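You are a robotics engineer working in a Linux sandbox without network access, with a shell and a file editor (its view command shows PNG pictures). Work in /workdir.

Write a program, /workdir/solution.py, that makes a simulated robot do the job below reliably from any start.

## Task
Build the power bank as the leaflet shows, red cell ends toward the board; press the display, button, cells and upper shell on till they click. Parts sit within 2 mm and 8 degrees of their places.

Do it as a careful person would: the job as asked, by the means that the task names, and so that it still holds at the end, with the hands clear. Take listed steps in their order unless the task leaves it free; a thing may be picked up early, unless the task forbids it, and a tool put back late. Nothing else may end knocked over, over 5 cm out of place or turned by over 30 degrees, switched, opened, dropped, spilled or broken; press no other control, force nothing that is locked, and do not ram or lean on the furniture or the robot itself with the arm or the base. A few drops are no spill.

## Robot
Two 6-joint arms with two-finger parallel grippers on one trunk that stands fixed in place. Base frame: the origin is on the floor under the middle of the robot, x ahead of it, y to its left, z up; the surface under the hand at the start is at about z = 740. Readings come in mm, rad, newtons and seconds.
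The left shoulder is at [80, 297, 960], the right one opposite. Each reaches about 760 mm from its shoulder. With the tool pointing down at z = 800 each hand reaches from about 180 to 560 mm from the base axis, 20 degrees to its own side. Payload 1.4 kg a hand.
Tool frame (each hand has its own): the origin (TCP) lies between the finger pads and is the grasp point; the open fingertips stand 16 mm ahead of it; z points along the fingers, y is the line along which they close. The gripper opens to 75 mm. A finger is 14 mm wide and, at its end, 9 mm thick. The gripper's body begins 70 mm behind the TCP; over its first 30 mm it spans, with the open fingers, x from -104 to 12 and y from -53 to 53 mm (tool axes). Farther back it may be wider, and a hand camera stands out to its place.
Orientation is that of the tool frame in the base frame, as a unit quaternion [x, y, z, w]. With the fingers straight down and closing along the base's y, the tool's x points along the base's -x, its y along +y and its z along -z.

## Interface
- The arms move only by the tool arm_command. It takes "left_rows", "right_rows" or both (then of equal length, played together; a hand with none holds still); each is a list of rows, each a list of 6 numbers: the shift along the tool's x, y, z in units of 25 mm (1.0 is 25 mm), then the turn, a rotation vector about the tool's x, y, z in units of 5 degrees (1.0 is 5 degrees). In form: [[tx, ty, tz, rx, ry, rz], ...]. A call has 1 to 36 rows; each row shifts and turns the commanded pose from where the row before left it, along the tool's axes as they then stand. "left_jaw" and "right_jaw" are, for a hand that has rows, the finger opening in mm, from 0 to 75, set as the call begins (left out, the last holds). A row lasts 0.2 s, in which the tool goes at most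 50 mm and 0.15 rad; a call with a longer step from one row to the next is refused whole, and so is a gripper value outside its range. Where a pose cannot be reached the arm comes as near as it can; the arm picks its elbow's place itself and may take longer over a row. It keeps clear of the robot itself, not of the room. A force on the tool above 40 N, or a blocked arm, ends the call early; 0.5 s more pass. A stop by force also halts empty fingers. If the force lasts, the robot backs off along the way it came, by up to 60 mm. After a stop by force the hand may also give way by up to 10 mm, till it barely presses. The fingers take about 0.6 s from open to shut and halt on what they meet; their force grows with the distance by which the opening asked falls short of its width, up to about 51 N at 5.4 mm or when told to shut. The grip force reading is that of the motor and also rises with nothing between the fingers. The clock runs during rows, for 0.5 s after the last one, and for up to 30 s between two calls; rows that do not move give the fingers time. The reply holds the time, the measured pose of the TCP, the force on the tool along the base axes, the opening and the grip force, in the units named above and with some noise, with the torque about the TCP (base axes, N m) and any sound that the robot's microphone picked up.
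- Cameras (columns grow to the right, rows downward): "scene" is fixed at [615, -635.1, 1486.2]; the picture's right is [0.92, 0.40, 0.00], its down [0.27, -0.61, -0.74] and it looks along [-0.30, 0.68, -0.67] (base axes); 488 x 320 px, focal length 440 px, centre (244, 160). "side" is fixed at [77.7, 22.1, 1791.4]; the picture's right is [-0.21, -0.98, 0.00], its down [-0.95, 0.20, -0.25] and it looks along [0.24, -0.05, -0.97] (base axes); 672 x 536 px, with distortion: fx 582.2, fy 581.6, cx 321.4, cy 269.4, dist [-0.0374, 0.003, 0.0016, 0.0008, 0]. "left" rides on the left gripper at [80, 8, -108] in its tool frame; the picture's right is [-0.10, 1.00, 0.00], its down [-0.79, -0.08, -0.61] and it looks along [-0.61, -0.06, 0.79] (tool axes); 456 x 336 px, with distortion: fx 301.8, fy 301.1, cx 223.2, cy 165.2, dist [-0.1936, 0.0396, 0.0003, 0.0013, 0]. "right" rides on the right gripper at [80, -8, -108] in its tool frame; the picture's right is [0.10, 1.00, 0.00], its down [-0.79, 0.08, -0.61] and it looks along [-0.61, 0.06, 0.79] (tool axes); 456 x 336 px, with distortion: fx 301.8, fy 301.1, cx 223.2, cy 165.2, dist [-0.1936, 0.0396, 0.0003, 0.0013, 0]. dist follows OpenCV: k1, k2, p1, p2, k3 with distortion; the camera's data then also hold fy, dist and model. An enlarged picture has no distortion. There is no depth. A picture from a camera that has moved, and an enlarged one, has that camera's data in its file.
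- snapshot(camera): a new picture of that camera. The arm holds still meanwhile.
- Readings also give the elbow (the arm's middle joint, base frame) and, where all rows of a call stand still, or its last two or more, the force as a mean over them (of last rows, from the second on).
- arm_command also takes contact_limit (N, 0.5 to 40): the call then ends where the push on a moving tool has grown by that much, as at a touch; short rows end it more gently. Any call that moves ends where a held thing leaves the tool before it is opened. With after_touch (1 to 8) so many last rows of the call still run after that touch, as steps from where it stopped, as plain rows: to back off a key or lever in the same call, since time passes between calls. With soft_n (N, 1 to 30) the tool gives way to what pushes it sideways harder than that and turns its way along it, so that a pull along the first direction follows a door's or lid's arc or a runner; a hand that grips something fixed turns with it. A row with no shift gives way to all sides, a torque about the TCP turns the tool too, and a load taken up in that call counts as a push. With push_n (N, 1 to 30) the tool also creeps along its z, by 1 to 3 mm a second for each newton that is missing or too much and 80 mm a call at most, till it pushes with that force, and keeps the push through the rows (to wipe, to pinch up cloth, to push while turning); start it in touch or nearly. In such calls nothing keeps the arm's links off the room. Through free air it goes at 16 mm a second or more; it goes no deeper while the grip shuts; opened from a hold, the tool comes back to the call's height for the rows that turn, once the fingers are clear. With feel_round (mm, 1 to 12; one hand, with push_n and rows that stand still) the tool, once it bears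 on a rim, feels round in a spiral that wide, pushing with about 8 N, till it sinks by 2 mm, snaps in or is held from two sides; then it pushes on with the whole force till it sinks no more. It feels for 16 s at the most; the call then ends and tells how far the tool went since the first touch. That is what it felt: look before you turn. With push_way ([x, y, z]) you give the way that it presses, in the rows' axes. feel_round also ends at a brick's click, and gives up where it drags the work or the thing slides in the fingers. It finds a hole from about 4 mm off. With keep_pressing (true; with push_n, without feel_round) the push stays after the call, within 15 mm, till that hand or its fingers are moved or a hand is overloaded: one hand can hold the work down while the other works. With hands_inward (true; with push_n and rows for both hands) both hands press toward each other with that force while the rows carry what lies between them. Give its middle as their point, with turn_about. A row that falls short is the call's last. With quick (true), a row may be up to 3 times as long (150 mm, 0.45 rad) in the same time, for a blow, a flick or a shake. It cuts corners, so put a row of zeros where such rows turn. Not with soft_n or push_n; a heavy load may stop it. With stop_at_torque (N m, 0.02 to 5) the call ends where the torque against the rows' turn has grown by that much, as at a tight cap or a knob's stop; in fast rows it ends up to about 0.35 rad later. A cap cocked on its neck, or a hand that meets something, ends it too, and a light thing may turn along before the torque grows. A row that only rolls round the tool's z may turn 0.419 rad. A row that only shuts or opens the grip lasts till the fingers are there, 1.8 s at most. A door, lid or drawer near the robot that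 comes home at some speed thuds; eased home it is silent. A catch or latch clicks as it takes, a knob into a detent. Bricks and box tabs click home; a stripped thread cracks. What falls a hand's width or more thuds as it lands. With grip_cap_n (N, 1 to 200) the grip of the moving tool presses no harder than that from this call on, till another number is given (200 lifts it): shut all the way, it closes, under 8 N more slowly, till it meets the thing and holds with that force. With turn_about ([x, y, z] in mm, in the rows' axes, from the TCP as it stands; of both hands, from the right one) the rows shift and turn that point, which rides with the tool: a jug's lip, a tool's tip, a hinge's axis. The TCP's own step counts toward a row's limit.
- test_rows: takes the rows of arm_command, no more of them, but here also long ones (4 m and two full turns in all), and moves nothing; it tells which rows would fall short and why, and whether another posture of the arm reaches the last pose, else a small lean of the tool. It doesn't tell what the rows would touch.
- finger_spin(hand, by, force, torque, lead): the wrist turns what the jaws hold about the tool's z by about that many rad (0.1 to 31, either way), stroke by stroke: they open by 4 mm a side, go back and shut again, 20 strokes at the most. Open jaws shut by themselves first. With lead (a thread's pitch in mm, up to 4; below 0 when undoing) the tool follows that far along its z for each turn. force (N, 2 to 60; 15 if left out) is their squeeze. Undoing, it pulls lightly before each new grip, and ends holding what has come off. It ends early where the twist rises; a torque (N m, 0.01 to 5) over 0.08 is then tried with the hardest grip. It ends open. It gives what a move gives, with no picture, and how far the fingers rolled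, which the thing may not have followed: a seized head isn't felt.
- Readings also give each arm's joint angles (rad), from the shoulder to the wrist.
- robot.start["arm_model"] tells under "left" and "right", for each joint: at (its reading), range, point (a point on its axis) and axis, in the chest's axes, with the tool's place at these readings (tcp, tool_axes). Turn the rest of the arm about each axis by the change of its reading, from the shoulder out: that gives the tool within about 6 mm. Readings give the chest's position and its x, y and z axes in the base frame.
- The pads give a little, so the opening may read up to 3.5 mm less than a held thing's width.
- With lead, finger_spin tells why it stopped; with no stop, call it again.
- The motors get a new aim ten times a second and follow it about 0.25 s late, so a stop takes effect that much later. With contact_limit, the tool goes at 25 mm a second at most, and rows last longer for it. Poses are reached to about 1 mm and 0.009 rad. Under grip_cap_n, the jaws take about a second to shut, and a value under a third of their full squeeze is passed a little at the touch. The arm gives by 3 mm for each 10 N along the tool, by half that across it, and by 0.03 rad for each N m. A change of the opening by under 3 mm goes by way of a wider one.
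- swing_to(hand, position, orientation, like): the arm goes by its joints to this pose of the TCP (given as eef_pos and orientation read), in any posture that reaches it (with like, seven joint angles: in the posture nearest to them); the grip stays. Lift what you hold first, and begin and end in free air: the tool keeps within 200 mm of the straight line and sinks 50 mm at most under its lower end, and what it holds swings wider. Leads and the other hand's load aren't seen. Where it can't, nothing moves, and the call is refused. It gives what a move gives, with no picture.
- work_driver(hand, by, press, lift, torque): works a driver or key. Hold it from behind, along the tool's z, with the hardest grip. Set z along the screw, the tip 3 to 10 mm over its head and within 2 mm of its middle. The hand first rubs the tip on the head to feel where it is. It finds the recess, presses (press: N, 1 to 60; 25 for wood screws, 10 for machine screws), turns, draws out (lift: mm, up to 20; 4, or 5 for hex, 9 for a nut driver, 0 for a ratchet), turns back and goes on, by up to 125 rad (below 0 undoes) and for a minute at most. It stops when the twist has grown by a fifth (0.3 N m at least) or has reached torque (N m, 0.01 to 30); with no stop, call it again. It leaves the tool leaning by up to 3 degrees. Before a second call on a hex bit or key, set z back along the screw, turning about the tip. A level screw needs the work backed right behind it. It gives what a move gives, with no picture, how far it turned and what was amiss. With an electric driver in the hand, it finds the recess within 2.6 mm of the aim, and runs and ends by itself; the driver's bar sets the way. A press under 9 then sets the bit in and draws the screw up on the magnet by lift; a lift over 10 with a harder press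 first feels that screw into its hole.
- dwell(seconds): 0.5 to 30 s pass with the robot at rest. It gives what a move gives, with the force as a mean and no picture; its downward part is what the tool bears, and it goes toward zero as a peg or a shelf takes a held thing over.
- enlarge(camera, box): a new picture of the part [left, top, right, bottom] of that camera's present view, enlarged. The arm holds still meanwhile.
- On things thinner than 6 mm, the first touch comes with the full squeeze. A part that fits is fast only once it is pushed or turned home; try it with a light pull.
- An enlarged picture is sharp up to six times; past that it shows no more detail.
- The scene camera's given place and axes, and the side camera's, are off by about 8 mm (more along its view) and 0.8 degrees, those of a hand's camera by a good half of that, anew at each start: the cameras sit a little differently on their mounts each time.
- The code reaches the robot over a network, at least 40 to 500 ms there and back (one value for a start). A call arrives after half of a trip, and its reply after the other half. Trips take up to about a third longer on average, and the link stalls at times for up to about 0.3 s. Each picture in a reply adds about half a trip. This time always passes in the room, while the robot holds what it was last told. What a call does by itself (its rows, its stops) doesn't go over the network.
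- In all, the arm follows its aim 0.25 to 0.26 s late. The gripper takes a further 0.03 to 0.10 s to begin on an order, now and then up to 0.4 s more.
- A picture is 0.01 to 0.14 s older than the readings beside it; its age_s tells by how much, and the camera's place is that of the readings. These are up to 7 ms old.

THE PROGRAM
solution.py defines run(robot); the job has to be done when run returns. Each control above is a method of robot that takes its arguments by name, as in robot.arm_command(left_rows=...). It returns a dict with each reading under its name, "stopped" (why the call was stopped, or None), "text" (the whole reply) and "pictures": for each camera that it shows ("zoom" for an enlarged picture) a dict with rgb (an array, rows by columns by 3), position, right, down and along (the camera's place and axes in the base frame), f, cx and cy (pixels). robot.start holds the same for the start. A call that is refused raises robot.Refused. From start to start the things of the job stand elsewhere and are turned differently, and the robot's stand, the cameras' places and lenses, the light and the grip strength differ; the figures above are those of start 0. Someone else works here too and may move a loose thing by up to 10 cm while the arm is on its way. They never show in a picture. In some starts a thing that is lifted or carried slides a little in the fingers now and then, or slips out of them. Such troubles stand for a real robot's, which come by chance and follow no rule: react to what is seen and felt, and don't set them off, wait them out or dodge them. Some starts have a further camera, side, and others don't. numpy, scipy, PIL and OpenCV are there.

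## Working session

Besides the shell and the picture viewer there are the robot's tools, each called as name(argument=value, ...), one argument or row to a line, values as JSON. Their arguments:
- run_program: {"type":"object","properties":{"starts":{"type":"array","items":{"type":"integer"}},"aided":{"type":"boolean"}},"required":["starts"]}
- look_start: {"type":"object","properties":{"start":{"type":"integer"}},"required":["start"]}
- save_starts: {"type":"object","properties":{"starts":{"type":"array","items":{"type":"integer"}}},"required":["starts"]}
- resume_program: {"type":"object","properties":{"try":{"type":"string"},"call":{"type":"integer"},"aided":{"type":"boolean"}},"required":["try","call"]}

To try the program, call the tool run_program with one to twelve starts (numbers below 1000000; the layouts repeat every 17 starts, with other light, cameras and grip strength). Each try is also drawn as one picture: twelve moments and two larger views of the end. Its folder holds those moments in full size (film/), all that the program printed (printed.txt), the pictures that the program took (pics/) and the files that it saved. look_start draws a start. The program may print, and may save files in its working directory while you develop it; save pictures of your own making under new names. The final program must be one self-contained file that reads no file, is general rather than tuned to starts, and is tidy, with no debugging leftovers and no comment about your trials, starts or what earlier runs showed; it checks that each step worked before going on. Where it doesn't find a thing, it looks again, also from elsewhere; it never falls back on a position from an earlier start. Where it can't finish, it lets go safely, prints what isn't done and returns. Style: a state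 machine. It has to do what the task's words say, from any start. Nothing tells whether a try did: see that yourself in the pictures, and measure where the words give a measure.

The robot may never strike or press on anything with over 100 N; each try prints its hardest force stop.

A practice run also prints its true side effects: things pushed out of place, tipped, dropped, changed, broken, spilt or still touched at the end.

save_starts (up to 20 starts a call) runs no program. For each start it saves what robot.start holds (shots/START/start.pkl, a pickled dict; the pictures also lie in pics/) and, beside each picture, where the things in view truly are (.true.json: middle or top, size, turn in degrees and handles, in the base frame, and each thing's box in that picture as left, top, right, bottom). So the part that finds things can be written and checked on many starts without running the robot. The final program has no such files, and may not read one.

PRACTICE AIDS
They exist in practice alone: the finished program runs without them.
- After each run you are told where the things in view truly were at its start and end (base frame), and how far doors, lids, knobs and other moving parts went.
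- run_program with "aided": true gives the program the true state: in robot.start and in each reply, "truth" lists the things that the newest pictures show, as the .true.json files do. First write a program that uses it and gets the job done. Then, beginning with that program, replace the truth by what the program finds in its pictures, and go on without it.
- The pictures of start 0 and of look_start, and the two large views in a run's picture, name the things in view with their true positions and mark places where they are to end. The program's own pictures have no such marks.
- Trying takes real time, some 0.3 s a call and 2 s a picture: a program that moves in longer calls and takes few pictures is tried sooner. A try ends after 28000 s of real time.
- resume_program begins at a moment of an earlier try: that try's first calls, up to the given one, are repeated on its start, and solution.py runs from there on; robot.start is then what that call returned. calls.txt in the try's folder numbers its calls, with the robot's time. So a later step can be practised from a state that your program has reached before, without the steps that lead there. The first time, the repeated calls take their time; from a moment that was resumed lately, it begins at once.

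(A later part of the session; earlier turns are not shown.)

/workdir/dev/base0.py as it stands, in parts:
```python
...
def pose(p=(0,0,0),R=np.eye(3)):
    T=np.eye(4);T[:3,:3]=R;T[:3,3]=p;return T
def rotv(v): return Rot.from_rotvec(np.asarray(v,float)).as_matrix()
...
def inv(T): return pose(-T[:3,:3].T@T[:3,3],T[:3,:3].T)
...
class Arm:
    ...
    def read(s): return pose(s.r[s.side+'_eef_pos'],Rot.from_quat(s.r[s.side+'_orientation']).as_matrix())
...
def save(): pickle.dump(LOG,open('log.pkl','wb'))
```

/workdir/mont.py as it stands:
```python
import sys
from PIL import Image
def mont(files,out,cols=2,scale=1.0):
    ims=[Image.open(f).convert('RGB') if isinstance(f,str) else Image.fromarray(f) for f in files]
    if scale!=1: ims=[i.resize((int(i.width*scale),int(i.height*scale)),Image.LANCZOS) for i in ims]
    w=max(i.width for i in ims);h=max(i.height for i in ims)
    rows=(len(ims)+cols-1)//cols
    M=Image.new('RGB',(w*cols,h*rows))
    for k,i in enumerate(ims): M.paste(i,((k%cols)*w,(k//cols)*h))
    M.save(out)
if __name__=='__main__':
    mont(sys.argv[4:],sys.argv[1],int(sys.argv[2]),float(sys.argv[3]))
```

View /workdir/tmp/a.png

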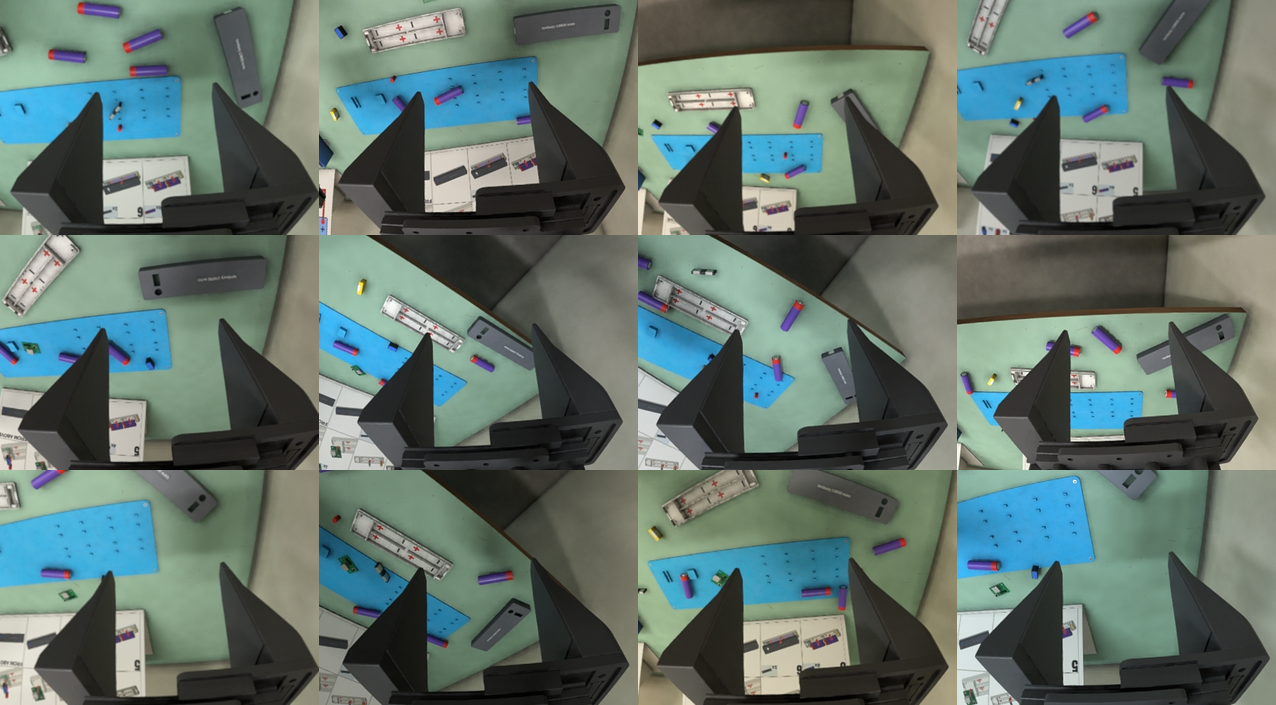

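```bash
cd /workdir; rm tmp/*; cat > dev/rect.py <<'E'
import json,cv2,numpy as np
from PIL import Image
def campose(p):
    T=np.eye(4);T[:3,0]=p['right'];T[:3,1]=p['down'];T[:3,2]=p['along'];T[:3,3]=p['position'];return T
def rect(rgb,p,C,z,xr,yr,s,grid=5):
    # C: camera pose in part frame
    X,Y=np.meshgrid(np.arange(xr[0],xr[1],1/s),np.arange(yr[1],yr[0],-1/s))
    P=(np.dstack([X,Y,np.full_like(X,z)])-C[:3,3])@C[:3,:3]
    im=cv2.remap(rgb,(p['cx']+p['f']*P[...,0]/P[...,2]).astype('f4'),(p['cy']+p['f']*P[...,1]/P[...,2]).astype('f4'),cv2.INTER_CUBIC)
    if grid:
      for x in range(int(np.ceil(xr[0]/grid))*grid,int(xr[1]),grid):
        for y in range(int(np.ceil(yr[0]/grid))*grid,int(yr[1])+1,grid):
            cv2.circle(im,(int(round((x-xr[0])*s)),int(round((yr[1]-y)*s))),1,(0,0,255),-1)
        if x%(2*grid)==0: cv2.putText(im,str(x),(int((x-xr[0])*s)-10,12),0,0.4,(255,255,0),1)
      for y in range(int(np.ceil(yr[0]/grid))*grid,int(yr[1])+1,grid): cv2.putText(im,str(y),(0,int((yr[1]-y)*s)+4),0,0.4,(255,255,0),1)
    return im
E
python3 - <<'E'
import sys;sys.path.insert(0,'dev')
from rect import *
from base0 import *
p=json.load(open('runs/002_start0/pics/010_zoom.json'));rgb=np.array(Image.open('runs/002_start0/pics/010_zoom.png').convert('RGB'))
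C=campose(p)
def back(u,v,z):
    d=C[:3,:3]@[(u-p['cx'])/p['f'],(v-p['cy'])/p['f'],1];return C[:3,3]+d*(z-C[2,3])/d[2]
P=np.array([back(u,v,748) for u,v in[(61,115),(649,233),(621,385),(29,263)]])
print(P,np.linalg.norm(P[1]-P[0]),np.linalg.norm(P[2]-P[3]),np.linalg.norm(P[2]-P[1]))
c=P.mean(0);d=P[1]-P[0]+P[2]-P[3];yaw=math.atan2(d[1],d[0]);print(c,math.degrees(yaw))
S=pose([c[0],c[1],740],rotv([0,0,yaw]));CS=inv(S)@C;print(CS[:3,3])
Image.fromarray(np.vstack([rect(rgb,p,CS,z,(-100,100),(-28,28),8) for z in(2,12)])).save('tmp/a.png')
E
```

```text
[[ 355.53492369  -15.22125244  748.        ]
 [ 280.87240291 -185.0213768   748.        ]
 [ 236.46938889 -165.01645076  748.        ]
 [ 311.39916736    4.00446543  748.        ]] 185.49009203634037 184.88521252028278 48.70138313844849
[296.06897071 -90.31365364 748.        ] -113.82185605112831
[ -14.63866731 -245.16840399 1051.4       ]
```

View /workdir/tmp/a.png

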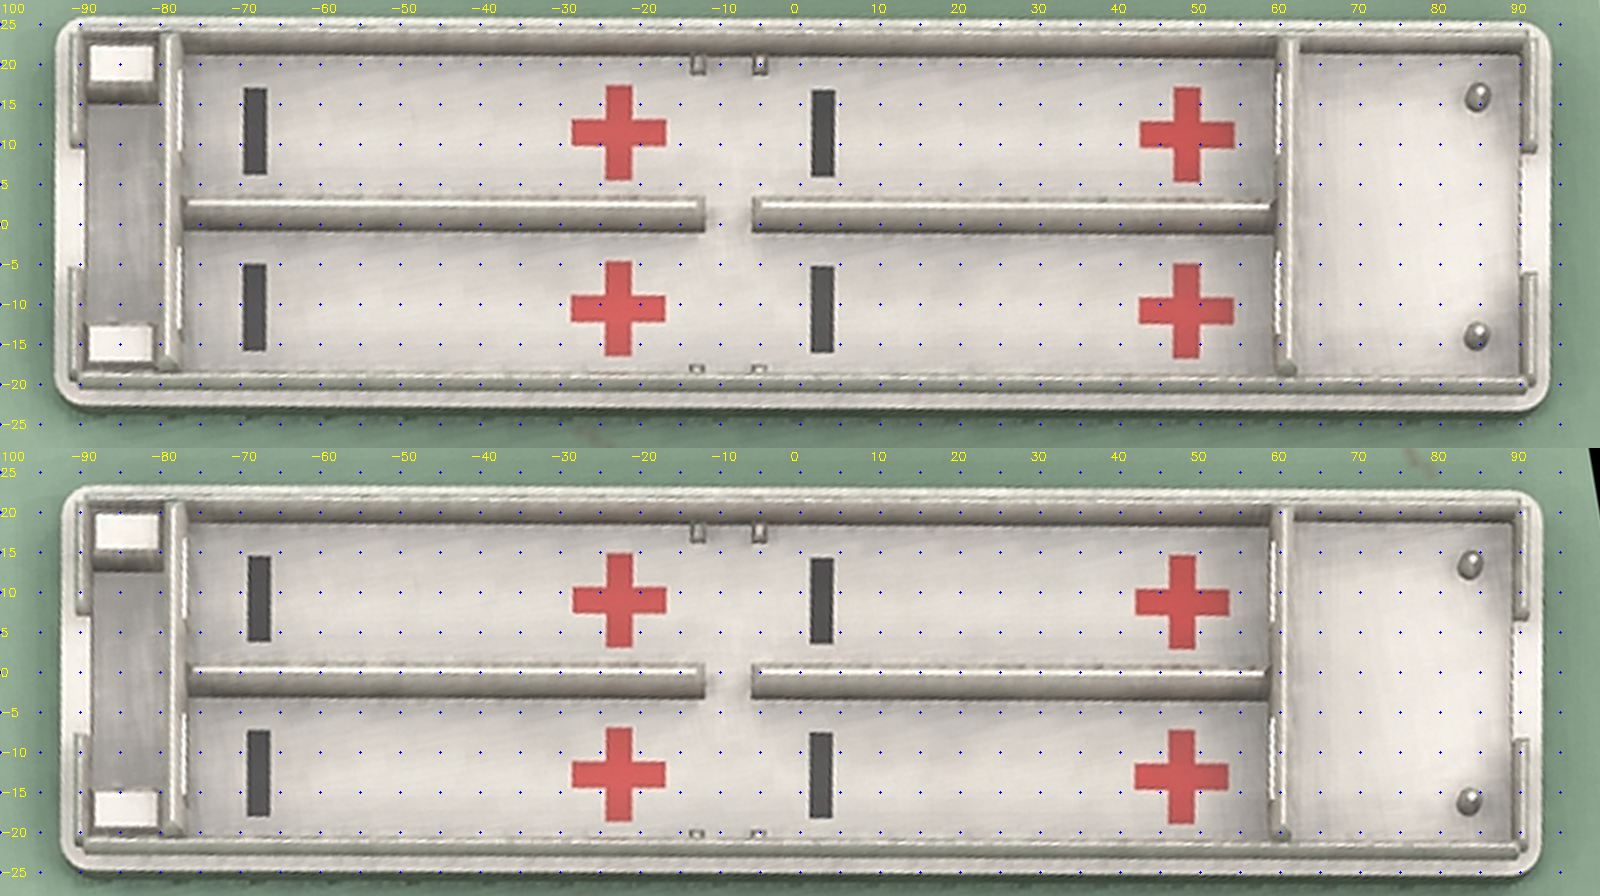

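```bash
cd /workdir; mkdir -p src; cat > src/10_geom.py <<'E'
import itertools
import math
from dataclasses import dataclass, field

import cv2
import numpy as np
from scipy.optimize import least_squares
from scipy.spatial import ConvexHull
from scipy.spatial.transform import Rotation

# ---------------------------------------------------------------------------
# Poses: 4 x 4 matrices, in mm and rad
# ---------------------------------------------------------------------------

X, Y, Z = np.eye(3)
DEG = math.pi / 180


def rot(vector):
    return cv2.Rodrigues(np.asarray(vector, float))[0]


def rotvec(matrix):
    return Rotation.from_matrix(matrix[:3, :3]).as_rotvec()


def pose(position=(0, 0, 0), rotation=np.eye(3)):
    T = np.eye(4)
    T[:3, :3] = rotation
    T[:3, 3] = position
    return T


def shift(x=0.0, y=0.0, z=0.0):
    return pose((x, y, z))


def turn(axis, angle):
    return pose(rotation=rot(np.asarray(axis, float) * angle))


def inv(T):
    return pose(-T[:3, :3].T @ T[:3, 3], T[:3, :3].T)


def apply(T, points):
    return np.asarray(points, float) @ T[:3, :3].T + T[:3, 3]


def twist(T):
    """A pose as six numbers: its shift and its rotation vector."""
    return np.r_[T[:3, 3], rotvec(T)]


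def untwist(six):
    return pose(six[:3], rot(six[3:]))


def unit(vector):
    return np.asarray(vector, float) / np.linalg.norm(vector)


def wrap(angle):
    return (angle + math.pi) % (2 * math.pi) - math.pi


def heading(vector):
    return math.atan2(vector[1], vector[0])


def angle_between(a, b):
    return math.acos(np.clip(unit(a) @ unit(b), -1, 1))


def rotation_onto(a, b):
    """The least rotation that takes direction a to direction b."""
    axis = np.cross(a, b)
    size = np.linalg.norm(axis)
    return rot(axis / size * angle_between(a, b)) if size > 1e-9 else np.eye(3)


def distance(A, B):
    return float(np.linalg.norm(A[:3, 3] - B[:3, 3]))


E
cat > src/20_shapes.py <<'E'
# ---------------------------------------------------------------------------
# Shapes: unions of convex solids, each of one colour
# ---------------------------------------------------------------------------

COLOURS = ("bench", "mat", "white", "black", "grey", "metal", "yellow", "red", "purple", "blue", "green",
           "background", "unknown")
(BENCH, MAT, WHITE, BLACK, GREY, METAL, YELLOW, RED, PURPLE, BLUE, GREEN,
 BACKGROUND, UNKNOWN) = range(len(COLOURS))


def box(colour, x, y, z):
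    return colour, np.array(list(itertools.product(x, y, z)), float)


def rounded(colour, x, y, z, radius, top=0.0, bottom=0.0):
    """A box with rounded upright edges and a chamfer at its top and its bottom."""
    points = []
    for height, inset in {0: (z[0], bottom), 1: (z[0] + bottom, 0), 2: (z[1] - top, 0), 3: (z[1], top)}.values():
        for quarter, (cx, cy) in enumerate([(x[1] - radius, y[1] - radius), (x[0] + radius, y[1] - radius),
                                            (x[0] + radius, y[0] + radius), (x[1] - radius, y[0] + radius)]):
            for a in np.linspace(0, math.pi / 2, 4 if radius > 2 else 2) + quarter * math.pi / 2:
                r = max(radius - inset, 0.01)
                points.append((cx + r * math.cos(a), cy + r * math.sin(a), height))
    return colour, np.array(points)


def lathe(colour, profile, centre=(0, 0), axis=2, sides=28):
    """A round body about an axis; the profile lists (place along the axis, radius)."""
    a = (np.arange(sides) + 0.5) * 2 * math.pi / sides
    rings = [np.c_[centre[0] + r * np.cos(a), centre[1] + r * np.sin(a), np.full(sides, h)] for h, r in profile]
    return colour, np.roll(np.vstack(rings), axis - 2, axis=1)


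def roofed(colour, x, y, z, ridge_x, ridge_y, rise):
    """A box whose top narrows to a smaller rectangle over its last `rise` mm."""
    return colour, np.vstack([box(colour, x, y, (z[0], z[1] - rise))[1], box(colour, ridge_x, ridge_y, z[1:])[1]])


def both(half):
    return -half, half


class Shape:
    """Casts rays at a union of convex solids and lists their outlines."""

    def __init__(self, solids):
        self.colour = np.array([colour for colour, _ in solids])
        self.points = np.vstack([points for _, points in solids])
        planes, edges, self.spans, first = [], [], [], 0
        for number, (_, points) in enumerate(solids):
            hull = ConvexHull(points)
            _, keep, face = np.unique(hull.equations.round(4), axis=0, return_index=True, return_inverse=True)
            face = face.ravel() + sum(map(len, planes))
            for i, others in enumerate(hull.neighbors):
                for j in others[(others > i) & (face[others] != face[i])]:
                    a, b = np.intersect1d(hull.simplices[i], hull.simplices[j]) + first
                    edges.append((a, b, face[i], face[j], number))
            self.spans.append((face.min(), face.max() + 1))
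            planes.append(hull.equations[keep])
            first += len(points)
        self.planes = np.vstack(planes)
        self.edges = np.array(edges)
        self.boxes = np.array([[points.min(0), points.max(0)] for _, points in solids])
        self.low, self.high = self.points.min(0), self.points.max(0)
        self.middle = (self.low + self.high) / 2
        self.corners = box(0, *zip(self.low, self.high))[1]

    def cast(self, eye, rays):
        """For each ray from the eye: how far along it the first hit lies, and on which solid."""
        depth, solid = np.full(len(rays), np.inf), np.full(len(rays), -1)
        rays = np.ascontiguousarray(rays.T)
        inverse = 1 / np.where(np.abs(rays) < 1e-12, 1e-12, rays)
        room = -(self.planes[:, :3] @ eye + self.planes[:, 3])
        for number, ((a, b), bounds) in enumerate(zip(self.spans, self.boxes - eye)):
            ends = bounds[:, :, None] * inverse
            near = np.flatnonzero(ends.min(0).max(0) <= ends.max(0).min(0))
            if not len(near):
                continue
            slope = self.planes[a:b, :3] @ rays[:, near]
            t = room[a:b, None] / np.where(slope == 0, 1e-12, slope)
            enter = np.where(slope < 0, t, 0).max(0)
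            hit = (enter <= np.where(slope >= 0, t, np.inf).min(0)) & (enter < depth[near]) & (enter > 0)
            depth[near[hit]], solid[near[hit]] = enter[hit], number
        return depth, solid

    def outline(self, eye):
        """The edges at which a solid turns away from the eye."""
        facing = self.planes[:, :3] @ eye + self.planes[:, 3] > 0
        return self.edges[facing[self.edges[:, 2]] != facing[self.edges[:, 3]]]


E
cat > src/30_vision.py <<'E'
# ---------------------------------------------------------------------------
# Pictures: colours, edges and the fitting of shapes
# ---------------------------------------------------------------------------

TONE_LOW, TONE_HIGH, TONE_STEPS = np.array([-3.0, -1.8, -2.4]), np.array([0.7, 1.8, 1.8]), np.array([25, 121, 141])


def tones(rgb):
    """Brightness and two colour ratios, all as logarithms."""
    logs = np.log(rgb + np.float32(10))
    return np.stack([np.log(rgb.max(-1) + np.float32(10)),
                     logs[..., 0] - logs[..., 1], logs[..., 2] - logs[..., 1]], -1)


def colour_table():
    """For each step of tone, how well it suits each colour, from 0 to 1."""
    grid = np.stack(np.meshgrid(*map(np.linspace, TONE_LOW, TONE_HIGH, TONE_STEPS), indexing="ij"), -1).reshape(-1, 3)
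    table = np.zeros((len(COLOURS), len(grid)), np.float32)
    for colour, blobs in PALETTE.items():
        for *middle, along_l, along_a, along_b in blobs:
            far = (((grid - middle) / (along_l, along_a, along_b)) ** 2).sum(1)
            table[colour] = np.maximum(table[colour], (1 + far / 8) ** -4)
    table[BACKGROUND] = np.maximum(table[BENCH], table[MAT])
    return table


SUITS = colour_table()


def bench_tone(rgb):
    """The tone of the lit bench in a picture, or None where too little of it shows."""
    tone = tones(rgb[::2, ::2].astype(np.float32)).reshape(-1, 3)
    tone = tone[(np.abs(tone[:, 1] + 0.19) < 0.13) & (np.abs(tone[:, 2] + 0.16) < 0.12) & (tone[:, 0] > 4.3)]
    if len(tone) < 1500:
        return None
    lit = tone[tone[:, 0] >= np.median(tone[:, 0])]
    return np.median(lit, 0)


class Picture:
    """An undistorted picture. `eye` is the camera's pose in the frame in which shapes are placed."""

    def __init__(self, data, balance, eye=np.eye(4)):
        self.f, self.centre = data["f"], np.array([data["cx"], data["cy"]])
        self.rgb = cv2.GaussianBlur(np.asarray(data["rgb"], np.float32), (0, 0), 0.6)
        self.size = np.array(self.rgb.shape[1::-1])
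        self.eye = eye
        self.tone = tones(self.rgb) - np.float32(balance)
        steps = np.rint((self.tone - TONE_LOW) / (TONE_HIGH - TONE_LOW) * (TONE_STEPS - 1)).astype(np.int32)
        self.index = np.ravel_multi_index(tuple(np.moveaxis(steps, -1, 0)), TONE_STEPS, mode="clip").astype(np.int32)

    def project(self, points):
        local = apply(inv(self.eye), points)
        return self.centre + self.f * local[..., :2] / np.maximum(local[..., 2:], 1.0)

    def rays(self, pixels):
        pixels = np.atleast_2d(pixels)
        return np.c_[(pixels - self.centre) / self.f, np.ones(len(pixels))] @ self.eye[:3, :3].T

    def onto_plane(self, pixels, height):
        rays = self.rays(pixels)
        return self.eye[:3, 3] + rays * ((height - self.eye[2, 3]) / rays[:, 2:])

    def holds(self, pixels, margin=0):
        return ((pixels >= margin) & (pixels <= self.size - 1 - margin)).all(-1)

    def suits(self, colour, pixels=None):
        if pixels is None:
            return SUITS[colour][self.index]
        u, v = np.moveaxis(np.clip(np.rint(pixels), 0, self.size - 1).astype(int), -1, 0)
        return SUITS[colour, self.index[v, u]]

    def render(self, scene, pixels):
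        """Depth, colour, shape and solid seen at these pixels, for a scene of (shape, pose) pairs."""
        rays = self.rays(pixels)
        depth, colour = np.full(len(rays), np.inf), np.full(len(rays), BACKGROUND)
        owner, solid = np.full(len(rays), -1), np.full(len(rays), -1)
        for number, (shape, T) in enumerate(scene):
            far, which = shape.cast(apply(inv(T), self.eye[:3, 3]), rays @ T[:3, :3])
            nearer = far < depth
            depth[nearer], colour[nearer] = far[nearer], shape.colour[which[nearer]]
            owner[nearer], solid[nearer] = number, which[nearer]
        return depth, colour, owner, solid


@dataclass
class Outline:
    """Points on a shape's visible colour edges in one picture."""
    points: np.ndarray      # in the shape's frame
    pixels: np.ndarray
    normals: np.ndarray     # in the picture, from the inner colour to the outer
    inner: np.ndarray
    outer: np.ndarray
    edges: np.ndarray
    places: np.ndarray


def find_outline(picture, shape, T, others=(), spacing=5.0, most=500):
    edges = shape.outline(apply(inv(T), picture.eye[:3, 3]))
    ends = shape.points[edges[:, :2]]
    ahead = apply(inv(picture.eye) @ T, ends)[..., 2].min(1) > 20
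    edges, ends = edges[ahead], ends[ahead]
    tips = picture.project(apply(T, ends))
    along = tips[:, 1] - tips[:, 0]
    lengths = np.linalg.norm(along, axis=1) + 1e-9
    total = np.r_[0, np.cumsum(lengths)]
    marks = np.arange(spacing / 2, total[-1], spacing)
    which = np.searchsorted(total, marks) - 1
    places = (marks - total[which]) / lengths[which]
    points = ends[which, 0] + places[:, None] * (ends[which, 1] - ends[which, 0])
    pixels = picture.project(apply(T, points))
    keep = np.flatnonzero(picture.holds(pixels, 3))
    keep = keep[::max(1, len(keep) // (3 * most))]
    which, places, points, pixels = which[keep], places[keep], points[keep], pixels[keep]
    normals = (along / lengths[:, None])[which][:, ::-1] * (1, -1)
    sides = np.vstack([pixels - 0.6 * normals, pixels + 0.6 * normals])
    depth, colour, owner, solid = (a.reshape(2, -1) for a in picture.render([(shape, T), *others], sides))
    own_depth = apply(inv(picture.eye) @ T, points)[:, 2]
    own = (owner == 0) & (solid == edges[which, 4])
    flip = own[1].astype(int)
    rows = np.arange(len(points))
    inner, outer = colour[flip, rows], colour[1 - flip, rows]
    keep = ((own[0] != own[1]) & (inner != outer) & (inner != UNKNOWN) & (outer != UNKNOWN)
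            & (depth[1 - flip, rows] > own_depth - 1.5 * own_depth / picture.f - 1.0))
    normals = normals * (1 - 2 * flip)[:, None]
    return Outline(*(a[keep] for a in (points, pixels, normals, inner, outer, edges[which, :2], places)))


def find_edges(picture, outline, reach):
    """Seeks each outline point's edge along its normal: the offsets in pixels and how clear they are, 0 to 1."""
    side = 4
    steps = np.arange(-reach - side, reach + side + 1)
    line = (outline.pixels[:, None] + steps[:, None] * outline.normals[:, None]).astype(np.float32)
    across = (outline.normals[:, None, ::-1] * (1, -1)).astype(np.float32)
    rgb = sum(cv2.remap(picture.rgb, line + k * across, None, cv2.INTER_LINEAR, borderMode=cv2.BORDER_REPLICATE)
              for k in (-1.5, 0, 1.5)) / 3
    inner, outer = picture.suits(outline.inner[:, None], line), picture.suits(outline.outer[:, None], line)
    n = len(steps)

    def mean(values, offsets):
        return sum(values[:, side + k:n - side + k] for k in offsets) / len(offsets)

    share = 1 / (inner + outer + 0.01)
    before, after = mean(inner * share, (-4, -3, -2)), mean(outer * share, (2, 3, 4))
    slope = np.linalg.norm(rgb[:, 2:] - rgb[:, :-2], axis=2)[:, side - 2:n - side]
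    left, middle, right = slope[:, :-2], slope[:, 1:-1], slope[:, 2:]
    contrast = middle / (middle + 4 + 0.05 * mean(rgb.max(2), (0,)))
    clarity = before * after * contrast * (middle >= left) * (middle >= right)
    best = (clarity * (1 - 0.35 * (steps[side:-side] / reach) ** 2)).argmax(1)
    rows = np.arange(len(best))
    left, middle, right = left[rows, best], middle[rows, best], right[rows, best]
    return best - reach + 0.5 * (right - left) / np.maximum(2 * middle - left - right, 1e-3), clarity[rows, best]


def edge_slopes(picture, T, outline):
    """How each outline point moves along its normal, in pixels, with a twist of the shape."""
    to_camera = inv(picture.eye) @ T
    local = apply(to_camera, outline.points)
    lean = -(outline.normals * local[:, :2]).sum(1) / local[:, 2]
    push = (np.c_[outline.normals, lean] * (picture.f / local[:, 2:])) @ to_camera[:3, :3]
    return np.c_[push, np.cross(outline.points, push)], picture.f / local[:, 2]


@dataclass
class Fit:
    T: np.ndarray
    support: float          # the share of the expected outline that was found
    count: int              # outline points found
    spread: np.ndarray      # covariance of the pose, as a twist in the shape's frame


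def fit_shape(pictures, shape, T, sigma, others=(), reaches=(8, 4, 2), prior=None):
    """Moves a shape till its outline lies on the pictures' edges.

    `sigma` tells how far it may stray from `prior` (by default from T) along and about its own axes.
    """
    prior = T if prior is None else prior
    stiffness = np.diag(np.asarray(sigma, float) ** -2)
    result = Fit(T, 0.0, 0, np.linalg.inv(stiffness))
    for reach in reaches:
        found = []
        for picture in pictures:
            outline = find_outline(picture, shape, T, others)
            if len(outline.points):
                found.append((*find_edges(picture, outline, reach), *edge_slopes(picture, T, outline)))
        if not found:
            return Fit(T, 0.0, 0, result.spread)
        offsets, clarity, slopes, scale = map(np.concatenate, zip(*found))
        noise = np.hypot(0.45, 0.06 * scale)
        weight = np.clip(clarity / 0.4, 0, 1) ** 2 / (3 * noise) ** 2
        stray, step = twist(inv(prior) @ T), np.zeros(6)
        for width in np.geomspace(max(reach, 2), max(reach / 3, 1), 5):
            left = offsets - slopes @ step
            robust = weight / (1 + (left / (width * noise / 0.6)) ** 2) ** 2
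            information = slopes.T @ (slopes * robust[:, None]) + stiffness
            step = np.linalg.solve(information, slopes.T @ (robust * offsets) - stiffness @ stray)
        T = T @ untwist(step)
        good = (np.abs(offsets - slopes @ step) < 2.2 * noise) & (clarity > 0.15)
        result = Fit(T, float(good.mean()), int(good.sum()), np.linalg.inv(information))
    return result


def slide_shape(picture, shape, T, others=(), reach=40):
    """The shift in the picture at which a shape's outline best parts its colours: (score, moved pose)."""
    outline = find_outline(picture, shape, T, others, most=80)
    if len(outline.points) < 8:
        return -1.0, T
    keep = slice(None, None, max(1, len(outline.points) // 120))
    pixels, normals, inner, outer = (a[keep] for a in (outline.pixels, outline.normals, outline.inner, outline.outer))
    best, score = np.zeros(2), -1.0
    for stride in (max(reach / 10, 1.5), 1.0):
        steps = np.arange(-reach, reach + 0.1, stride)
        shifts = best + np.stack(np.meshgrid(steps, steps), -1).reshape(-1, 2)
        scores = 0
        for way, wanted, unwanted in ((-1, inner, outer), (1, outer, inner)):
            probes = pixels + way * (1.5 + stride * 0.7) * normals + shifts[:, None]
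            yes, no = picture.suits(wanted, probes), picture.suits(unwanted, probes)
            scores = scores + (picture.holds(probes) * (yes - no) / (yes + no + 0.02)).mean(1) / 2
        best, score, reach = shifts[scores.argmax()], float(scores.max()), math.ceil(stride)
    middle = apply(T, outline.points.mean(0))
    before, after = picture.rays(picture.project(middle) + np.array([(0, 0), best]))
    eye = picture.eye[:3, 3]
    return score, shift(*eye) @ pose(rotation=rotation_onto(before, after)) @ shift(*-eye) @ T


E
cat > dev/params.py <<'E'
# parametrised models, for measuring
def m_lower(p):
    S=[rounded(WHITE,both(p['L']),both(p['W']),(0,p['rim']),p['cr'],top=p['rt'],bottom=p['rb'])]
    fl=p['floor']
    # the tray: floor slab plus walls, so that the inside is open
    S=[rounded(WHITE,both(p['L']),both(p['W']),(0,fl),p['cr'],bottom=p['rb'])]
    full=rounded(WHITE,both(p['L']),both(p['W']),(fl-0.5,p['rim']),p['cr'],top=p['rt'])[1]
    wi,li=p['wi'],p['li']
    for s in(-1,1):
        a=full[full[:,1]*s>0].copy();a[:,1]=s*np.maximum(a[:,1]*s,wi);S.append((WHITE,a))
        a=full[full[:,0]*s>0].copy();a[:,0]=s*np.maximum(a[:,0]*s,li);S.append((WHITE,a))
        S.append(roofed(WHITE,both(p['lo']),(s*wi,s*p['wo']),(fl,p['lip']),both(p['lo']),(s*p['wr0'],s*p['wr1']),p['rise']))
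        for e in(-1,1):
            S.append(roofed(WHITE,(s*li,s*p['lo']),(e*p['notch'],e*p['wo']),(fl,p['lip']),(s*p['lr0'],s*p['lr1']),(e*p['notch'],e*p['wo']),p['rise']))
    for c in(p['ra'],p['rb_']):
        S.append(roofed(WHITE,(c-p['rw'],c+p['rw']),both(wi),(fl,p['rib']),(c-.2,c+.2),both(wi),2))
    for x in((p['ra'],p['slot']-p['sw']),(p['slot']+p['sw'],p['rb_'])):
        S.append(roofed(WHITE,x,both(p['cw']),(fl,p['mid']),x,both(.15),1.5))
    for s in(-1,1):
        y=s*p['my']
        for x in(p['m0'],p['m0']+p['pitch']): S.append(box(BLACK,(x-p['mw'],x+p['mw']),(y-p['ml'],y+p['ml']),(fl,fl+.05)))
        for x in(p['p0'],p['p0']+p['pitch']):
            S.append(box(RED,(x-p['pw'],x+p['pw']),(y-p['pl'],y+p['pl']),(fl,fl+.05)))
            S.append(box(RED,(x-p['pl'],x+p['pl']),(y-p['pw'],y+p['pw']),(fl,fl+.05)))
    return S
def m_torch(p):
    return [rounded(YELLOW,both(p['a']),both(p['b']),(0,p['h']),p['r'],top=p['t'],bottom=p['t']),
            box(WHITE,(-p['a']-.05,p['wx']),both(p['wy']),(p['wz'],p['h']+.05))]
def m_bar(p):
    return [rounded(BLACK,both(p['a']),both(p['b']),(0,p['h']),p['r'],top=p['t'],bottom=p['t'])]+[box(METAL,both(p['pa']),(s*p['y0'],s*p['y1']),(p['z0'],p['z1'])) for s in(-1,1)]
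def m_display(p):
    return [rounded(BLACK,both(p['a']),both(p['b']),(0,p['h']),p['r'],top=p['t'],bottom=p['t2']),box(BLUE,both(p['sa']),both(p['sb']),(p['h']-1,p['h']+p['up']))]
def m_button(p):
    return [lathe(RED,[(0,p['r']-p['cb']),(p['cb'],p['r']),(p['h']-p['c'],p['r']),(p['h'],p['r']-p['c'])])]
def m_cell(p):
    r,c=p['r'],p['c']
    return [lathe(PURPLE,[(-p['l'],r-c),(-p['l']+c,r),(p['band'],r)],axis=0),lathe(RED,[(p['band'],r),(p['l1']-c,r),(p['l1'],r-c)],axis=0),
            lathe(METAL,[(-p['l']-.1,p['m0']),(-p['l']+1,p['m0'])],axis=0,sides=16),lathe(METAL,[(p['l1']-1,p['m1']),(p['l1']+.1,p['m1'])],axis=0,sides=16)]
def m_board(p):
    t=p['t']
    S=[box(GREEN,both(p['a']),both(p['b']),(0,t)),box(METAL,(p['u0'],p['u1']),both(p['uy']),(t,p['uz'])),
       roofed(BLACK,(p['hx']-p['ha'],p['hx']+p['ha']),(p['hy']-p['hb'],p['hy']+p['hb']),(t,p['hz']),(p['hx']-p['ha']+p['hc'],p['hx']+p['ha']-p['hc']),(p['hy']-p['hb']+p['hc'],p['hy']+p['hb']-p['hc']),p['hr']),
       box(METAL,(p['sx']-p['sa'],p['sx']+p['sa']),(p['sy']-p['sa'],p['sy']+p['sa']),(t,p['sz'])),
       lathe(BLACK,[(p['sz'],p['sr']),(p['st']-p['sc'],p['sr']),(p['st'],p['sr2'])],(p['sx'],p['sy']),sides=10),
       box(UNKNOWN,(p['u1']-1,p['u1']+.05),both(p['uy']-.5),(t+.5,p['uz']-.5))]
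    for s in(-1,1): S.append(box(UNKNOWN,(p['ox']-p['oa'],p['ox']+p['oa']),(s*p['oy']-p['oa'],s*p['oy']+p['oa']),(t-1,t+.05)))
    return S
def m_upper(p):
    h=p['h']
    return [rounded(GREY,both(p['L']),both(p['W']),(0,h),p['cr'],top=p['t'],bottom=p['b']),
            lathe(BLACK,[(h-1,p['r']),(h+.05,p['r'])],(p['ox'],p['oy']),sides=20),
            box(BLACK,(p['wx']-p['wa'],p['wx']+p['wa']),(p['wy']-p['wb'],p['wy']+p['wb']),(h-1,h+.05))]
P={'lower':dict(L=94,W=24.5,rim=8,cr=4,rt=.3,rb=.8,floor=2,wi=20.9,li=90.4,wo=22.7,lo=92.3,lip=12.5,wr0=21.5,wr1=22.1,lr0=91,lr1=91.7,rise=1.5,notch=7.7,ra=-79.4,rb_=61,rw=1.2,rib=15,slot=-9.4,sw=3,cw=1,mid=12,my=11.1,m0=-69.2,p0=-23.2,pitch=71.8,mw=1.5,ml=5.5,pw=1.65,pl=6),
'torch':dict(a=4.5,b=14,h=17,r=.7,t=.5,wx=0,wy=6.7,wz=3.5),
'bar':dict(a=2.4,b=20.5,h=16,r=.4,t=.3,pa=2.55,y0=4.5,y1=17.5,z0=2,z1=16.1),
'display':dict(a=5.5,b=11,h=14,r=.7,t=.4,t2=.4,sa=4.3,sb=9.8,up=.1),
'button':dict(r=4.5,h=15,c=.9,cb=.5),
'cell':dict(r=9.1,c=.6,l=32.5,l1=32.3,band=20.5,m0=7,m1=6.5),
'board':dict(a=13.5,b=20,t=1.6,u0=0,u1=13.5,uy=7,uz=8,hx=-7.5,hy=-7.5,ha=2.2,hb=8,hz=5.5,hc=.6,hr=1,sx=-7.5,sy=13,sa=3.3,sz=4,sr=1.8,sr2=1,st=8,sc=1.2,ox=8,oy=15,oa=2.3),
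'upper':dict(L=94,W=24.5,h=16,cr=4,t=.6,b=.3,r=5.8,ox=69.3,oy=13,wx=69.3,wy=-7.5,wa=4.6,wb=10)}
MK=dict(lower=m_lower,torch=m_torch,bar=m_bar,display=m_display,button=m_button,cell=m_cell,board=m_board,upper=m_upper)
NAMES={'white lower shell':'lower','black contact bar':'bar','yellow torch module':'torch','green charger board':'board','blue charge display':'display','red button cap':'button','purple cell':'cell','grey upper shell':'upper'}
E
cat > src/25_palette.py <<'E'
PALETTE = {
    BENCH: [(-0.3, 0, 0, 0.5, 0.04, 0.05)],
    MAT: [(-0.1, -0.8, 0.4, 0.5, 0.2, 0.1)],
    WHITE: [(-0.1, 0.19, 0.1, 0.5, 0.05, 0.06)],
    BLACK: [(-1.5, 0.15, 0.15, 0.35, 0.08, 0.08)],
    GREY: [(-0.7, 0.17, 0.2, 0.35, 0.06, 0.06)],
    METAL: [(-0.1, 0.2, 0.1, 0.4, 0.06, 0.06), (-0.3, 0.05, 0.02, 0.3, 0.06, 0.06), (-0.3, -0.3, 0.25, 0.3, 0.2, 0.1)],
    YELLOW: [(0, 0.4, -1.1, 0.5, 0.12, 0.35)],
    RED: [(-0.2, 1.2, 0.1, 0.5, 0.3, 0.15)],
    PURPLE: [(-0.4, 0.5, 0.8, 0.5, 0.2, 0.2)],
    BLUE: [(0, -0.3, 0.8, 0.5, 0.15, 0.2)],
    GREEN: [(-0.7, -0.5, -0.4, 0.4, 0.2, 0.15)],
}


E
cat > dev/lib.py <<'E'
import pickle,sys,time,glob,os,json
from PIL import Image
sys.path.insert(0,'/workdir')
from mont import mont
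for _f in sorted(glob.glob('/workdir/src/*.py')):
    exec(compile(open(_f).read(),_f,'exec'))
exec(open('/workdir/dev/params.py').read())
np.set_printoptions(precision=2,suppress=True,linewidth=170)
def campose(p):
    U,_,V=np.linalg.svd(np.c_[p['right'],p['down'],p['along']]);return pose(p['position'],U@V)
def truth_pose(t):
    n=NAMES[t['name']];T=pose(t['centre'],rot(Z*t['yaw']*DEG))
    return T if n=='cell' else T@shift(z=-t['size'][2]/2)
def draw(pic,items,scale=1,others=(),text=''):
    im=cv2.resize(np.clip(pic.rgb,0,255).astype('u1'),None,fx=scale,fy=scale,interpolation=cv2.INTER_CUBIC)
    for k,(shape,T) in enumerate(items):
        o=find_outline(pic,shape,T,[x for j,x in enumerate(items) if j!=k]+list(others))
        if not len(o.points): continue
        off,cl=find_edges(pic,o,3)
        for p,a,c in zip(o.pixels,off,cl):
            cv2.circle(im,tuple(int(round(v*16)) for v in (p+.5)*scale-.5),14,(0,255,0) if abs(a)<1.3 and c>.15 else (255,0,255),-1,cv2.LINE_AA,4)
    cv2.putText(im,text,(4,14),0,0.5,(255,255,0),1)
    return im
E
cat > dev/f1.py <<'E'
exec(open('dev/lib.py').read())
L=pickle.load(open('runs/007_start14/log.pkl','rb'))
SH={k:Shape(MK[k](P[k])) for k in P}
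bal={s:np.median([b for b in(bench_tone(e[3]['rgb']) for e in L if e[0]=='pic' and e[1]==s and e[2].endswith('full')) if b is not None],0) for s in('left','right')}
print(bal)
out=[];ims={}
for i,e in enumerate(L):
    if e[0]!='pic' or e[2].endswith('full'):continue
    name=e[2].split('/')[0];n=NAMES[name];t=[x for x in L[0][3]['truth']+e[6] if x['name']==name][0]
    if n=='cell': t=dict(t,centre=[510,177,752],yaw=91)
    eye=campose(e[3]);full=Picture(L[i-1][3],bal[e[1]],eye);z=Picture(e[3],bal[e[1]],eye)
    t0=time.time();T=truth_pose(t)
    sg=[5,5,5,.1,.1,.1]
    if n=='cell':sg[3]=1e-3
    if n=='button':sg[5]=1e-3
    s,T=slide_shape(full,SH[n],T,reach=25)
    if n in('lower','upper'): T=fit_shape([full],SH[n],T,sg,reaches=(8,6,4,3)).T
    s2,T=slide_shape(z,SH[n],T,reach=15)
    f=fit_shape([full,z],SH[n],T,sg,reaches=(12,8,5,3,2))
    out.append((n,i,f.T))
    print(i,n,'%.2f %.2f %.2f %d'%(s,s2,f.support,f.count),twist(inv(truth_pose(t))@f.T)*[1,1,1,57,57,57],'%.2fs'%(time.time()-t0))
    ims.setdefault(n,[]).append(draw(z,[(SH[n],f.T)],text=str(i)))
pickle.dump((bal,out),open('dev/f1.pkl','wb'))
mont(ims['lower'][:12],'tmp/a.png',4,0.85)
mont(sum([ims[k][1:3] for k in ims if k!='lower'],[]),'tmp/b.png',4,0.85)
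E
rm -f tmp/*; python3 dev/f1.py
```

```text
{'left': array([ 5.06, -0.17, -0.18], dtype=float32), 'right': array([ 5.32, -0.13, -0.21], dtype=float32)}
4 lower 0.21 0.26 0.39 134 [  3.35 -13.28   2.15  -8.28   1.73  -7.86] 0.18s
7 lower 0.22 0.56 0.72 331 [ -4.73  -4.17 -18.09  -5.85   3.35  -2.36] 0.19s
10 lower 0.20 0.60 0.80 434 [  6.45 -18.68  -5.34  -4.73   1.39  -4.69] 0.21s
13 lower 0.24 0.59 0.67 270 [ 15.34 -16.17  -3.6    7.18   1.39  -5.34] 0.18s
16 lower 0.17 0.79 0.84 411 [ 7.09 -9.58  3.17 -2.13 -0.5  -5.76] 0.19s
19 lower 0.20 0.38 0.64 327 [ 7.44  0.55 -4.38 -5.66 -1.15 -6.33] 0.20s
22 lower 0.19 0.53 0.66 294 [-1.58 -7.22 -8.92 -5.03  3.33 -2.33] 0.19s
25 lower 0.17 0.80 0.89 443 [  5.76 -12.36  -4.25  -4.74   2.    -4.56] 0.16s
28 lower 0.23 0.49 0.73 381 [ 13.13 -12.05  -5.64   0.86   1.72  -6.13] 0.19s
31 lower 0.24 0.89 0.71 291 [ 3.39 -3.18  5.58 -2.51  2.35 -5.65] 0.18s
34 lower 0.24 0.64 0.79 381 [ 6.79  8.19 -5.05 -3.04  0.64 -5.41] 0.19s
37 lower 0.24 0.14 0.48 138 [-2.05  0.34 -7.19 -5.27  2.17 -5.33] 0.17s
40 lower 0.23 0.75 0.76 210 [ 1.53 -7.62 -1.46 -4.06  2.94 -4.49] 0.17s
43 lower 0.22 0.56 0.70 279 [ 9.78 -6.98 -2.89 -1.89  2.18 -5.42] 0.18s
47 bar 0.47 0.18 0.54 109 [-3.33  3.29 -7.11  1.4  -2.58 -4.89] 0.07s
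50 bar 0.32 0.26 0.69 166 [-0.3  -2.63 -7.08 -1.71 -1.11 -4.21] 0.09s
53 bar 0.33 0.18 0.66 168 [  0.63  -6.4  -10.58  -5.74  -6.26  -0.45] 0.10s
56 bar 0.24 0.11 0.67 142 [ 8.14 -4.75 -6.98 -3.34 -3.56 -4.11] 0.09s
59 bar 0.44 0.12 0.61 131 [10.09  4.55 -5.77 -2.84 -3.9  -4.74] 0.09s
63 torch 0.73 0.29 0.93 119 [-3.58 -8.51 -1.38 -5.24  0.17 -5.3 ] 0.06s
66 torch 0.67 0.43 0.64 123 [ 1.99  0.66  0.72 -1.34 -1.96 -4.47] 0.08s
69 torch 0.74 0.35 0.74 135 [ 0.11 -1.03 -5.94 -2.43  2.22 -5.13] 0.07s
72 torch 0.77 0.34 0.92 119 [-3.72 -4.34 -7.28 -2.59  3.67 -3.84] 0.06s
75 torch 0.73 0.32 0.91 135 [ -2.48 -10.98  -3.85  -4.39   0.8   -4.07] 0.07s
78 torch 0.82 0.31 0.85 117 [  6.43 -12.3   -3.67  -3.58   2.22  -5.01] 0.05s
82 board 0.58 0.20 0.75 261 [ 1.3   5.78 -2.18 -2.67 -1.95 -4.93] 0.09s
85 board 0.49 0.24 0.76 253 [ 0.14  3.18 -6.8  -2.73 -0.69 -4.14] 0.07s
88 board 0.60 0.28 0.74 246 [ 3.09 -3.73 -8.94 -4.34 -1.63 -3.58] 0.06s
91 board 0.51 0.20 0.76 288 [10.73 -3.8  -4.35 -4.32 -2.57 -4.32] 0.09s
94 board 0.59 0.20 0.74 277 [15.08  3.47 -3.77 -2.59 -1.75 -4.52] 0.10s
98 display 0.48 0.35 0.55 106 [ 8.86 -4.   -2.6  -4.8  -0.05 -4.6 ] 0.06s
101 display 0.59 0.36 0.86 132 [-2.15  0.84 -2.7  -1.53 -4.9  -3.9 ] 0.07s
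104 display 0.59 0.40 0.68 107 [ 0.4  -0.68 -6.81 -1.91 -8.57 -2.72] 0.07s
107 display 0.54 0.31 0.68 99 [ 9.93  2.53 -1.13 -1.01 -4.37 -3.  ] 0.07s
110 display 0.52 0.30 0.82 127 [ 9.44 10.74 -5.67  2.02 -1.03 -3.39] 0.06s
114 button 0.77 0.42 0.98 65 [1.04 4.87 4.89 6.76 3.42 0.63] 0.04s
117 button 0.83 0.50 0.81 60 [-6.47  5.95  3.37  1.36  5.91  1.35] 0.04s
120 button 0.80 0.48 0.76 57 [-5.2   1.06  3.53 -0.67  1.37  1.09] 0.05s
123 button 0.81 0.51 0.84 62 [-1.79 -4.36  5.12 -6.52 -0.92  0.52] 0.05s
126 button 0.83 0.52 1.00 65 [-1.47 -1.48  4.73 -1.61 -4.06  0.36] 0.04s
130 cell 0.70 0.35 0.77 204 [ 1.87 -5.72  7.58 -0.87 -1.8   0.97] 0.08s
133 cell 0.76 0.41 0.75 195 [ 5.69 -2.59  4.5  -0.99 -0.18  1.23] 0.11s
136 cell 0.80 0.49 0.52 138 [ 3.43  0.76  5.03 -1.24  1.05  0.05] 0.10s
139 cell 0.76 0.44 0.73 200 [ 0.25  3.49  5.35 -0.46  2.11 -0.92] 0.10s
142 cell 0.70 0.46 0.80 173 [-2.57  1.45  6.58  0.19  0.36  1.31] 0.07s
146 upper 0.67 0.72 0.85 238 [ 1.97  2.14  3.59  0.57 -0.78  0.42] 0.11s
149 upper 0.69 0.74 0.94 460 [ 4.37 -1.13  7.31 -0.69 -0.54  1.44] 0.13s
152 upper 0.70 0.67 0.73 165 [-0.92  3.05  2.85 -0.56 -1.26  1.48] 0.10s
155 upper 0.61 0.79 0.63 190 [ 3.96  4.97  7.4   1.64 -1.9   0.92] 0.13s
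158 upper 0.68 0.89 0.70 194 [ 7.26 -3.14  5.14 -0.89 -0.93  1.38] 0.12s
161 upper 0.86 0.95 0.93 238 [-2.19  3.44  5.15  0.69  0.16  1.21] 0.08s
164 upper 0.81 0.59 0.61 255 [ 6.51  3.66  3.82  1.28 -3.65  1.59] 0.12s
167 upper 0.52 0.39 0.56 157 [-0.08 -9.79 -8.85 -0.02 -1.89  1.61] 0.11s
170 upper 0.89 0.72 0.91 436 [-0.52  2.21  0.65 -1.31 -3.39  0.24] 0.13s
```

View /workdir/tmp/a.png

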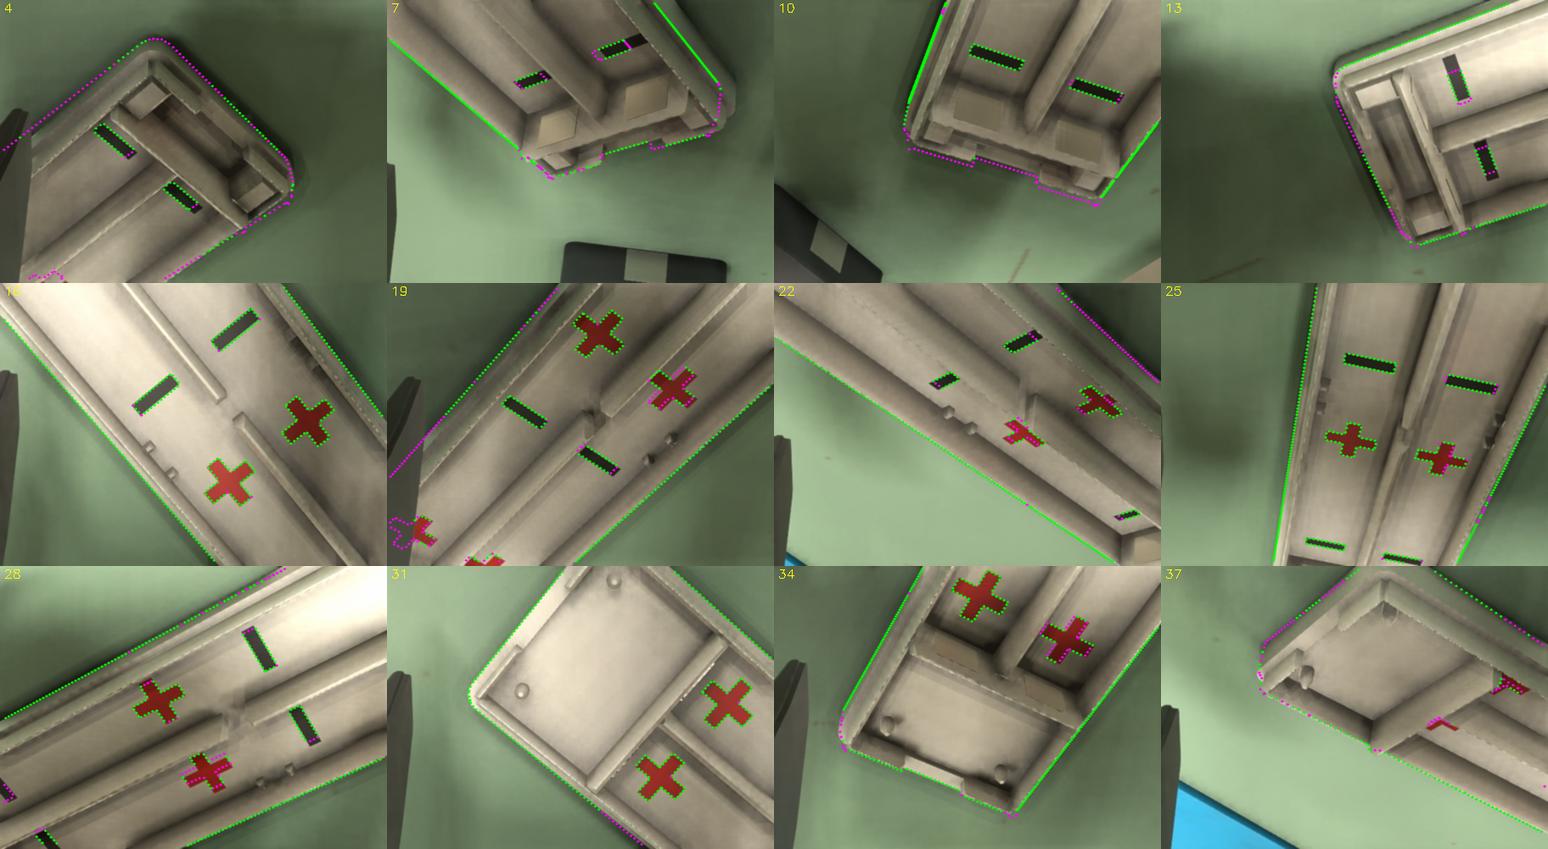

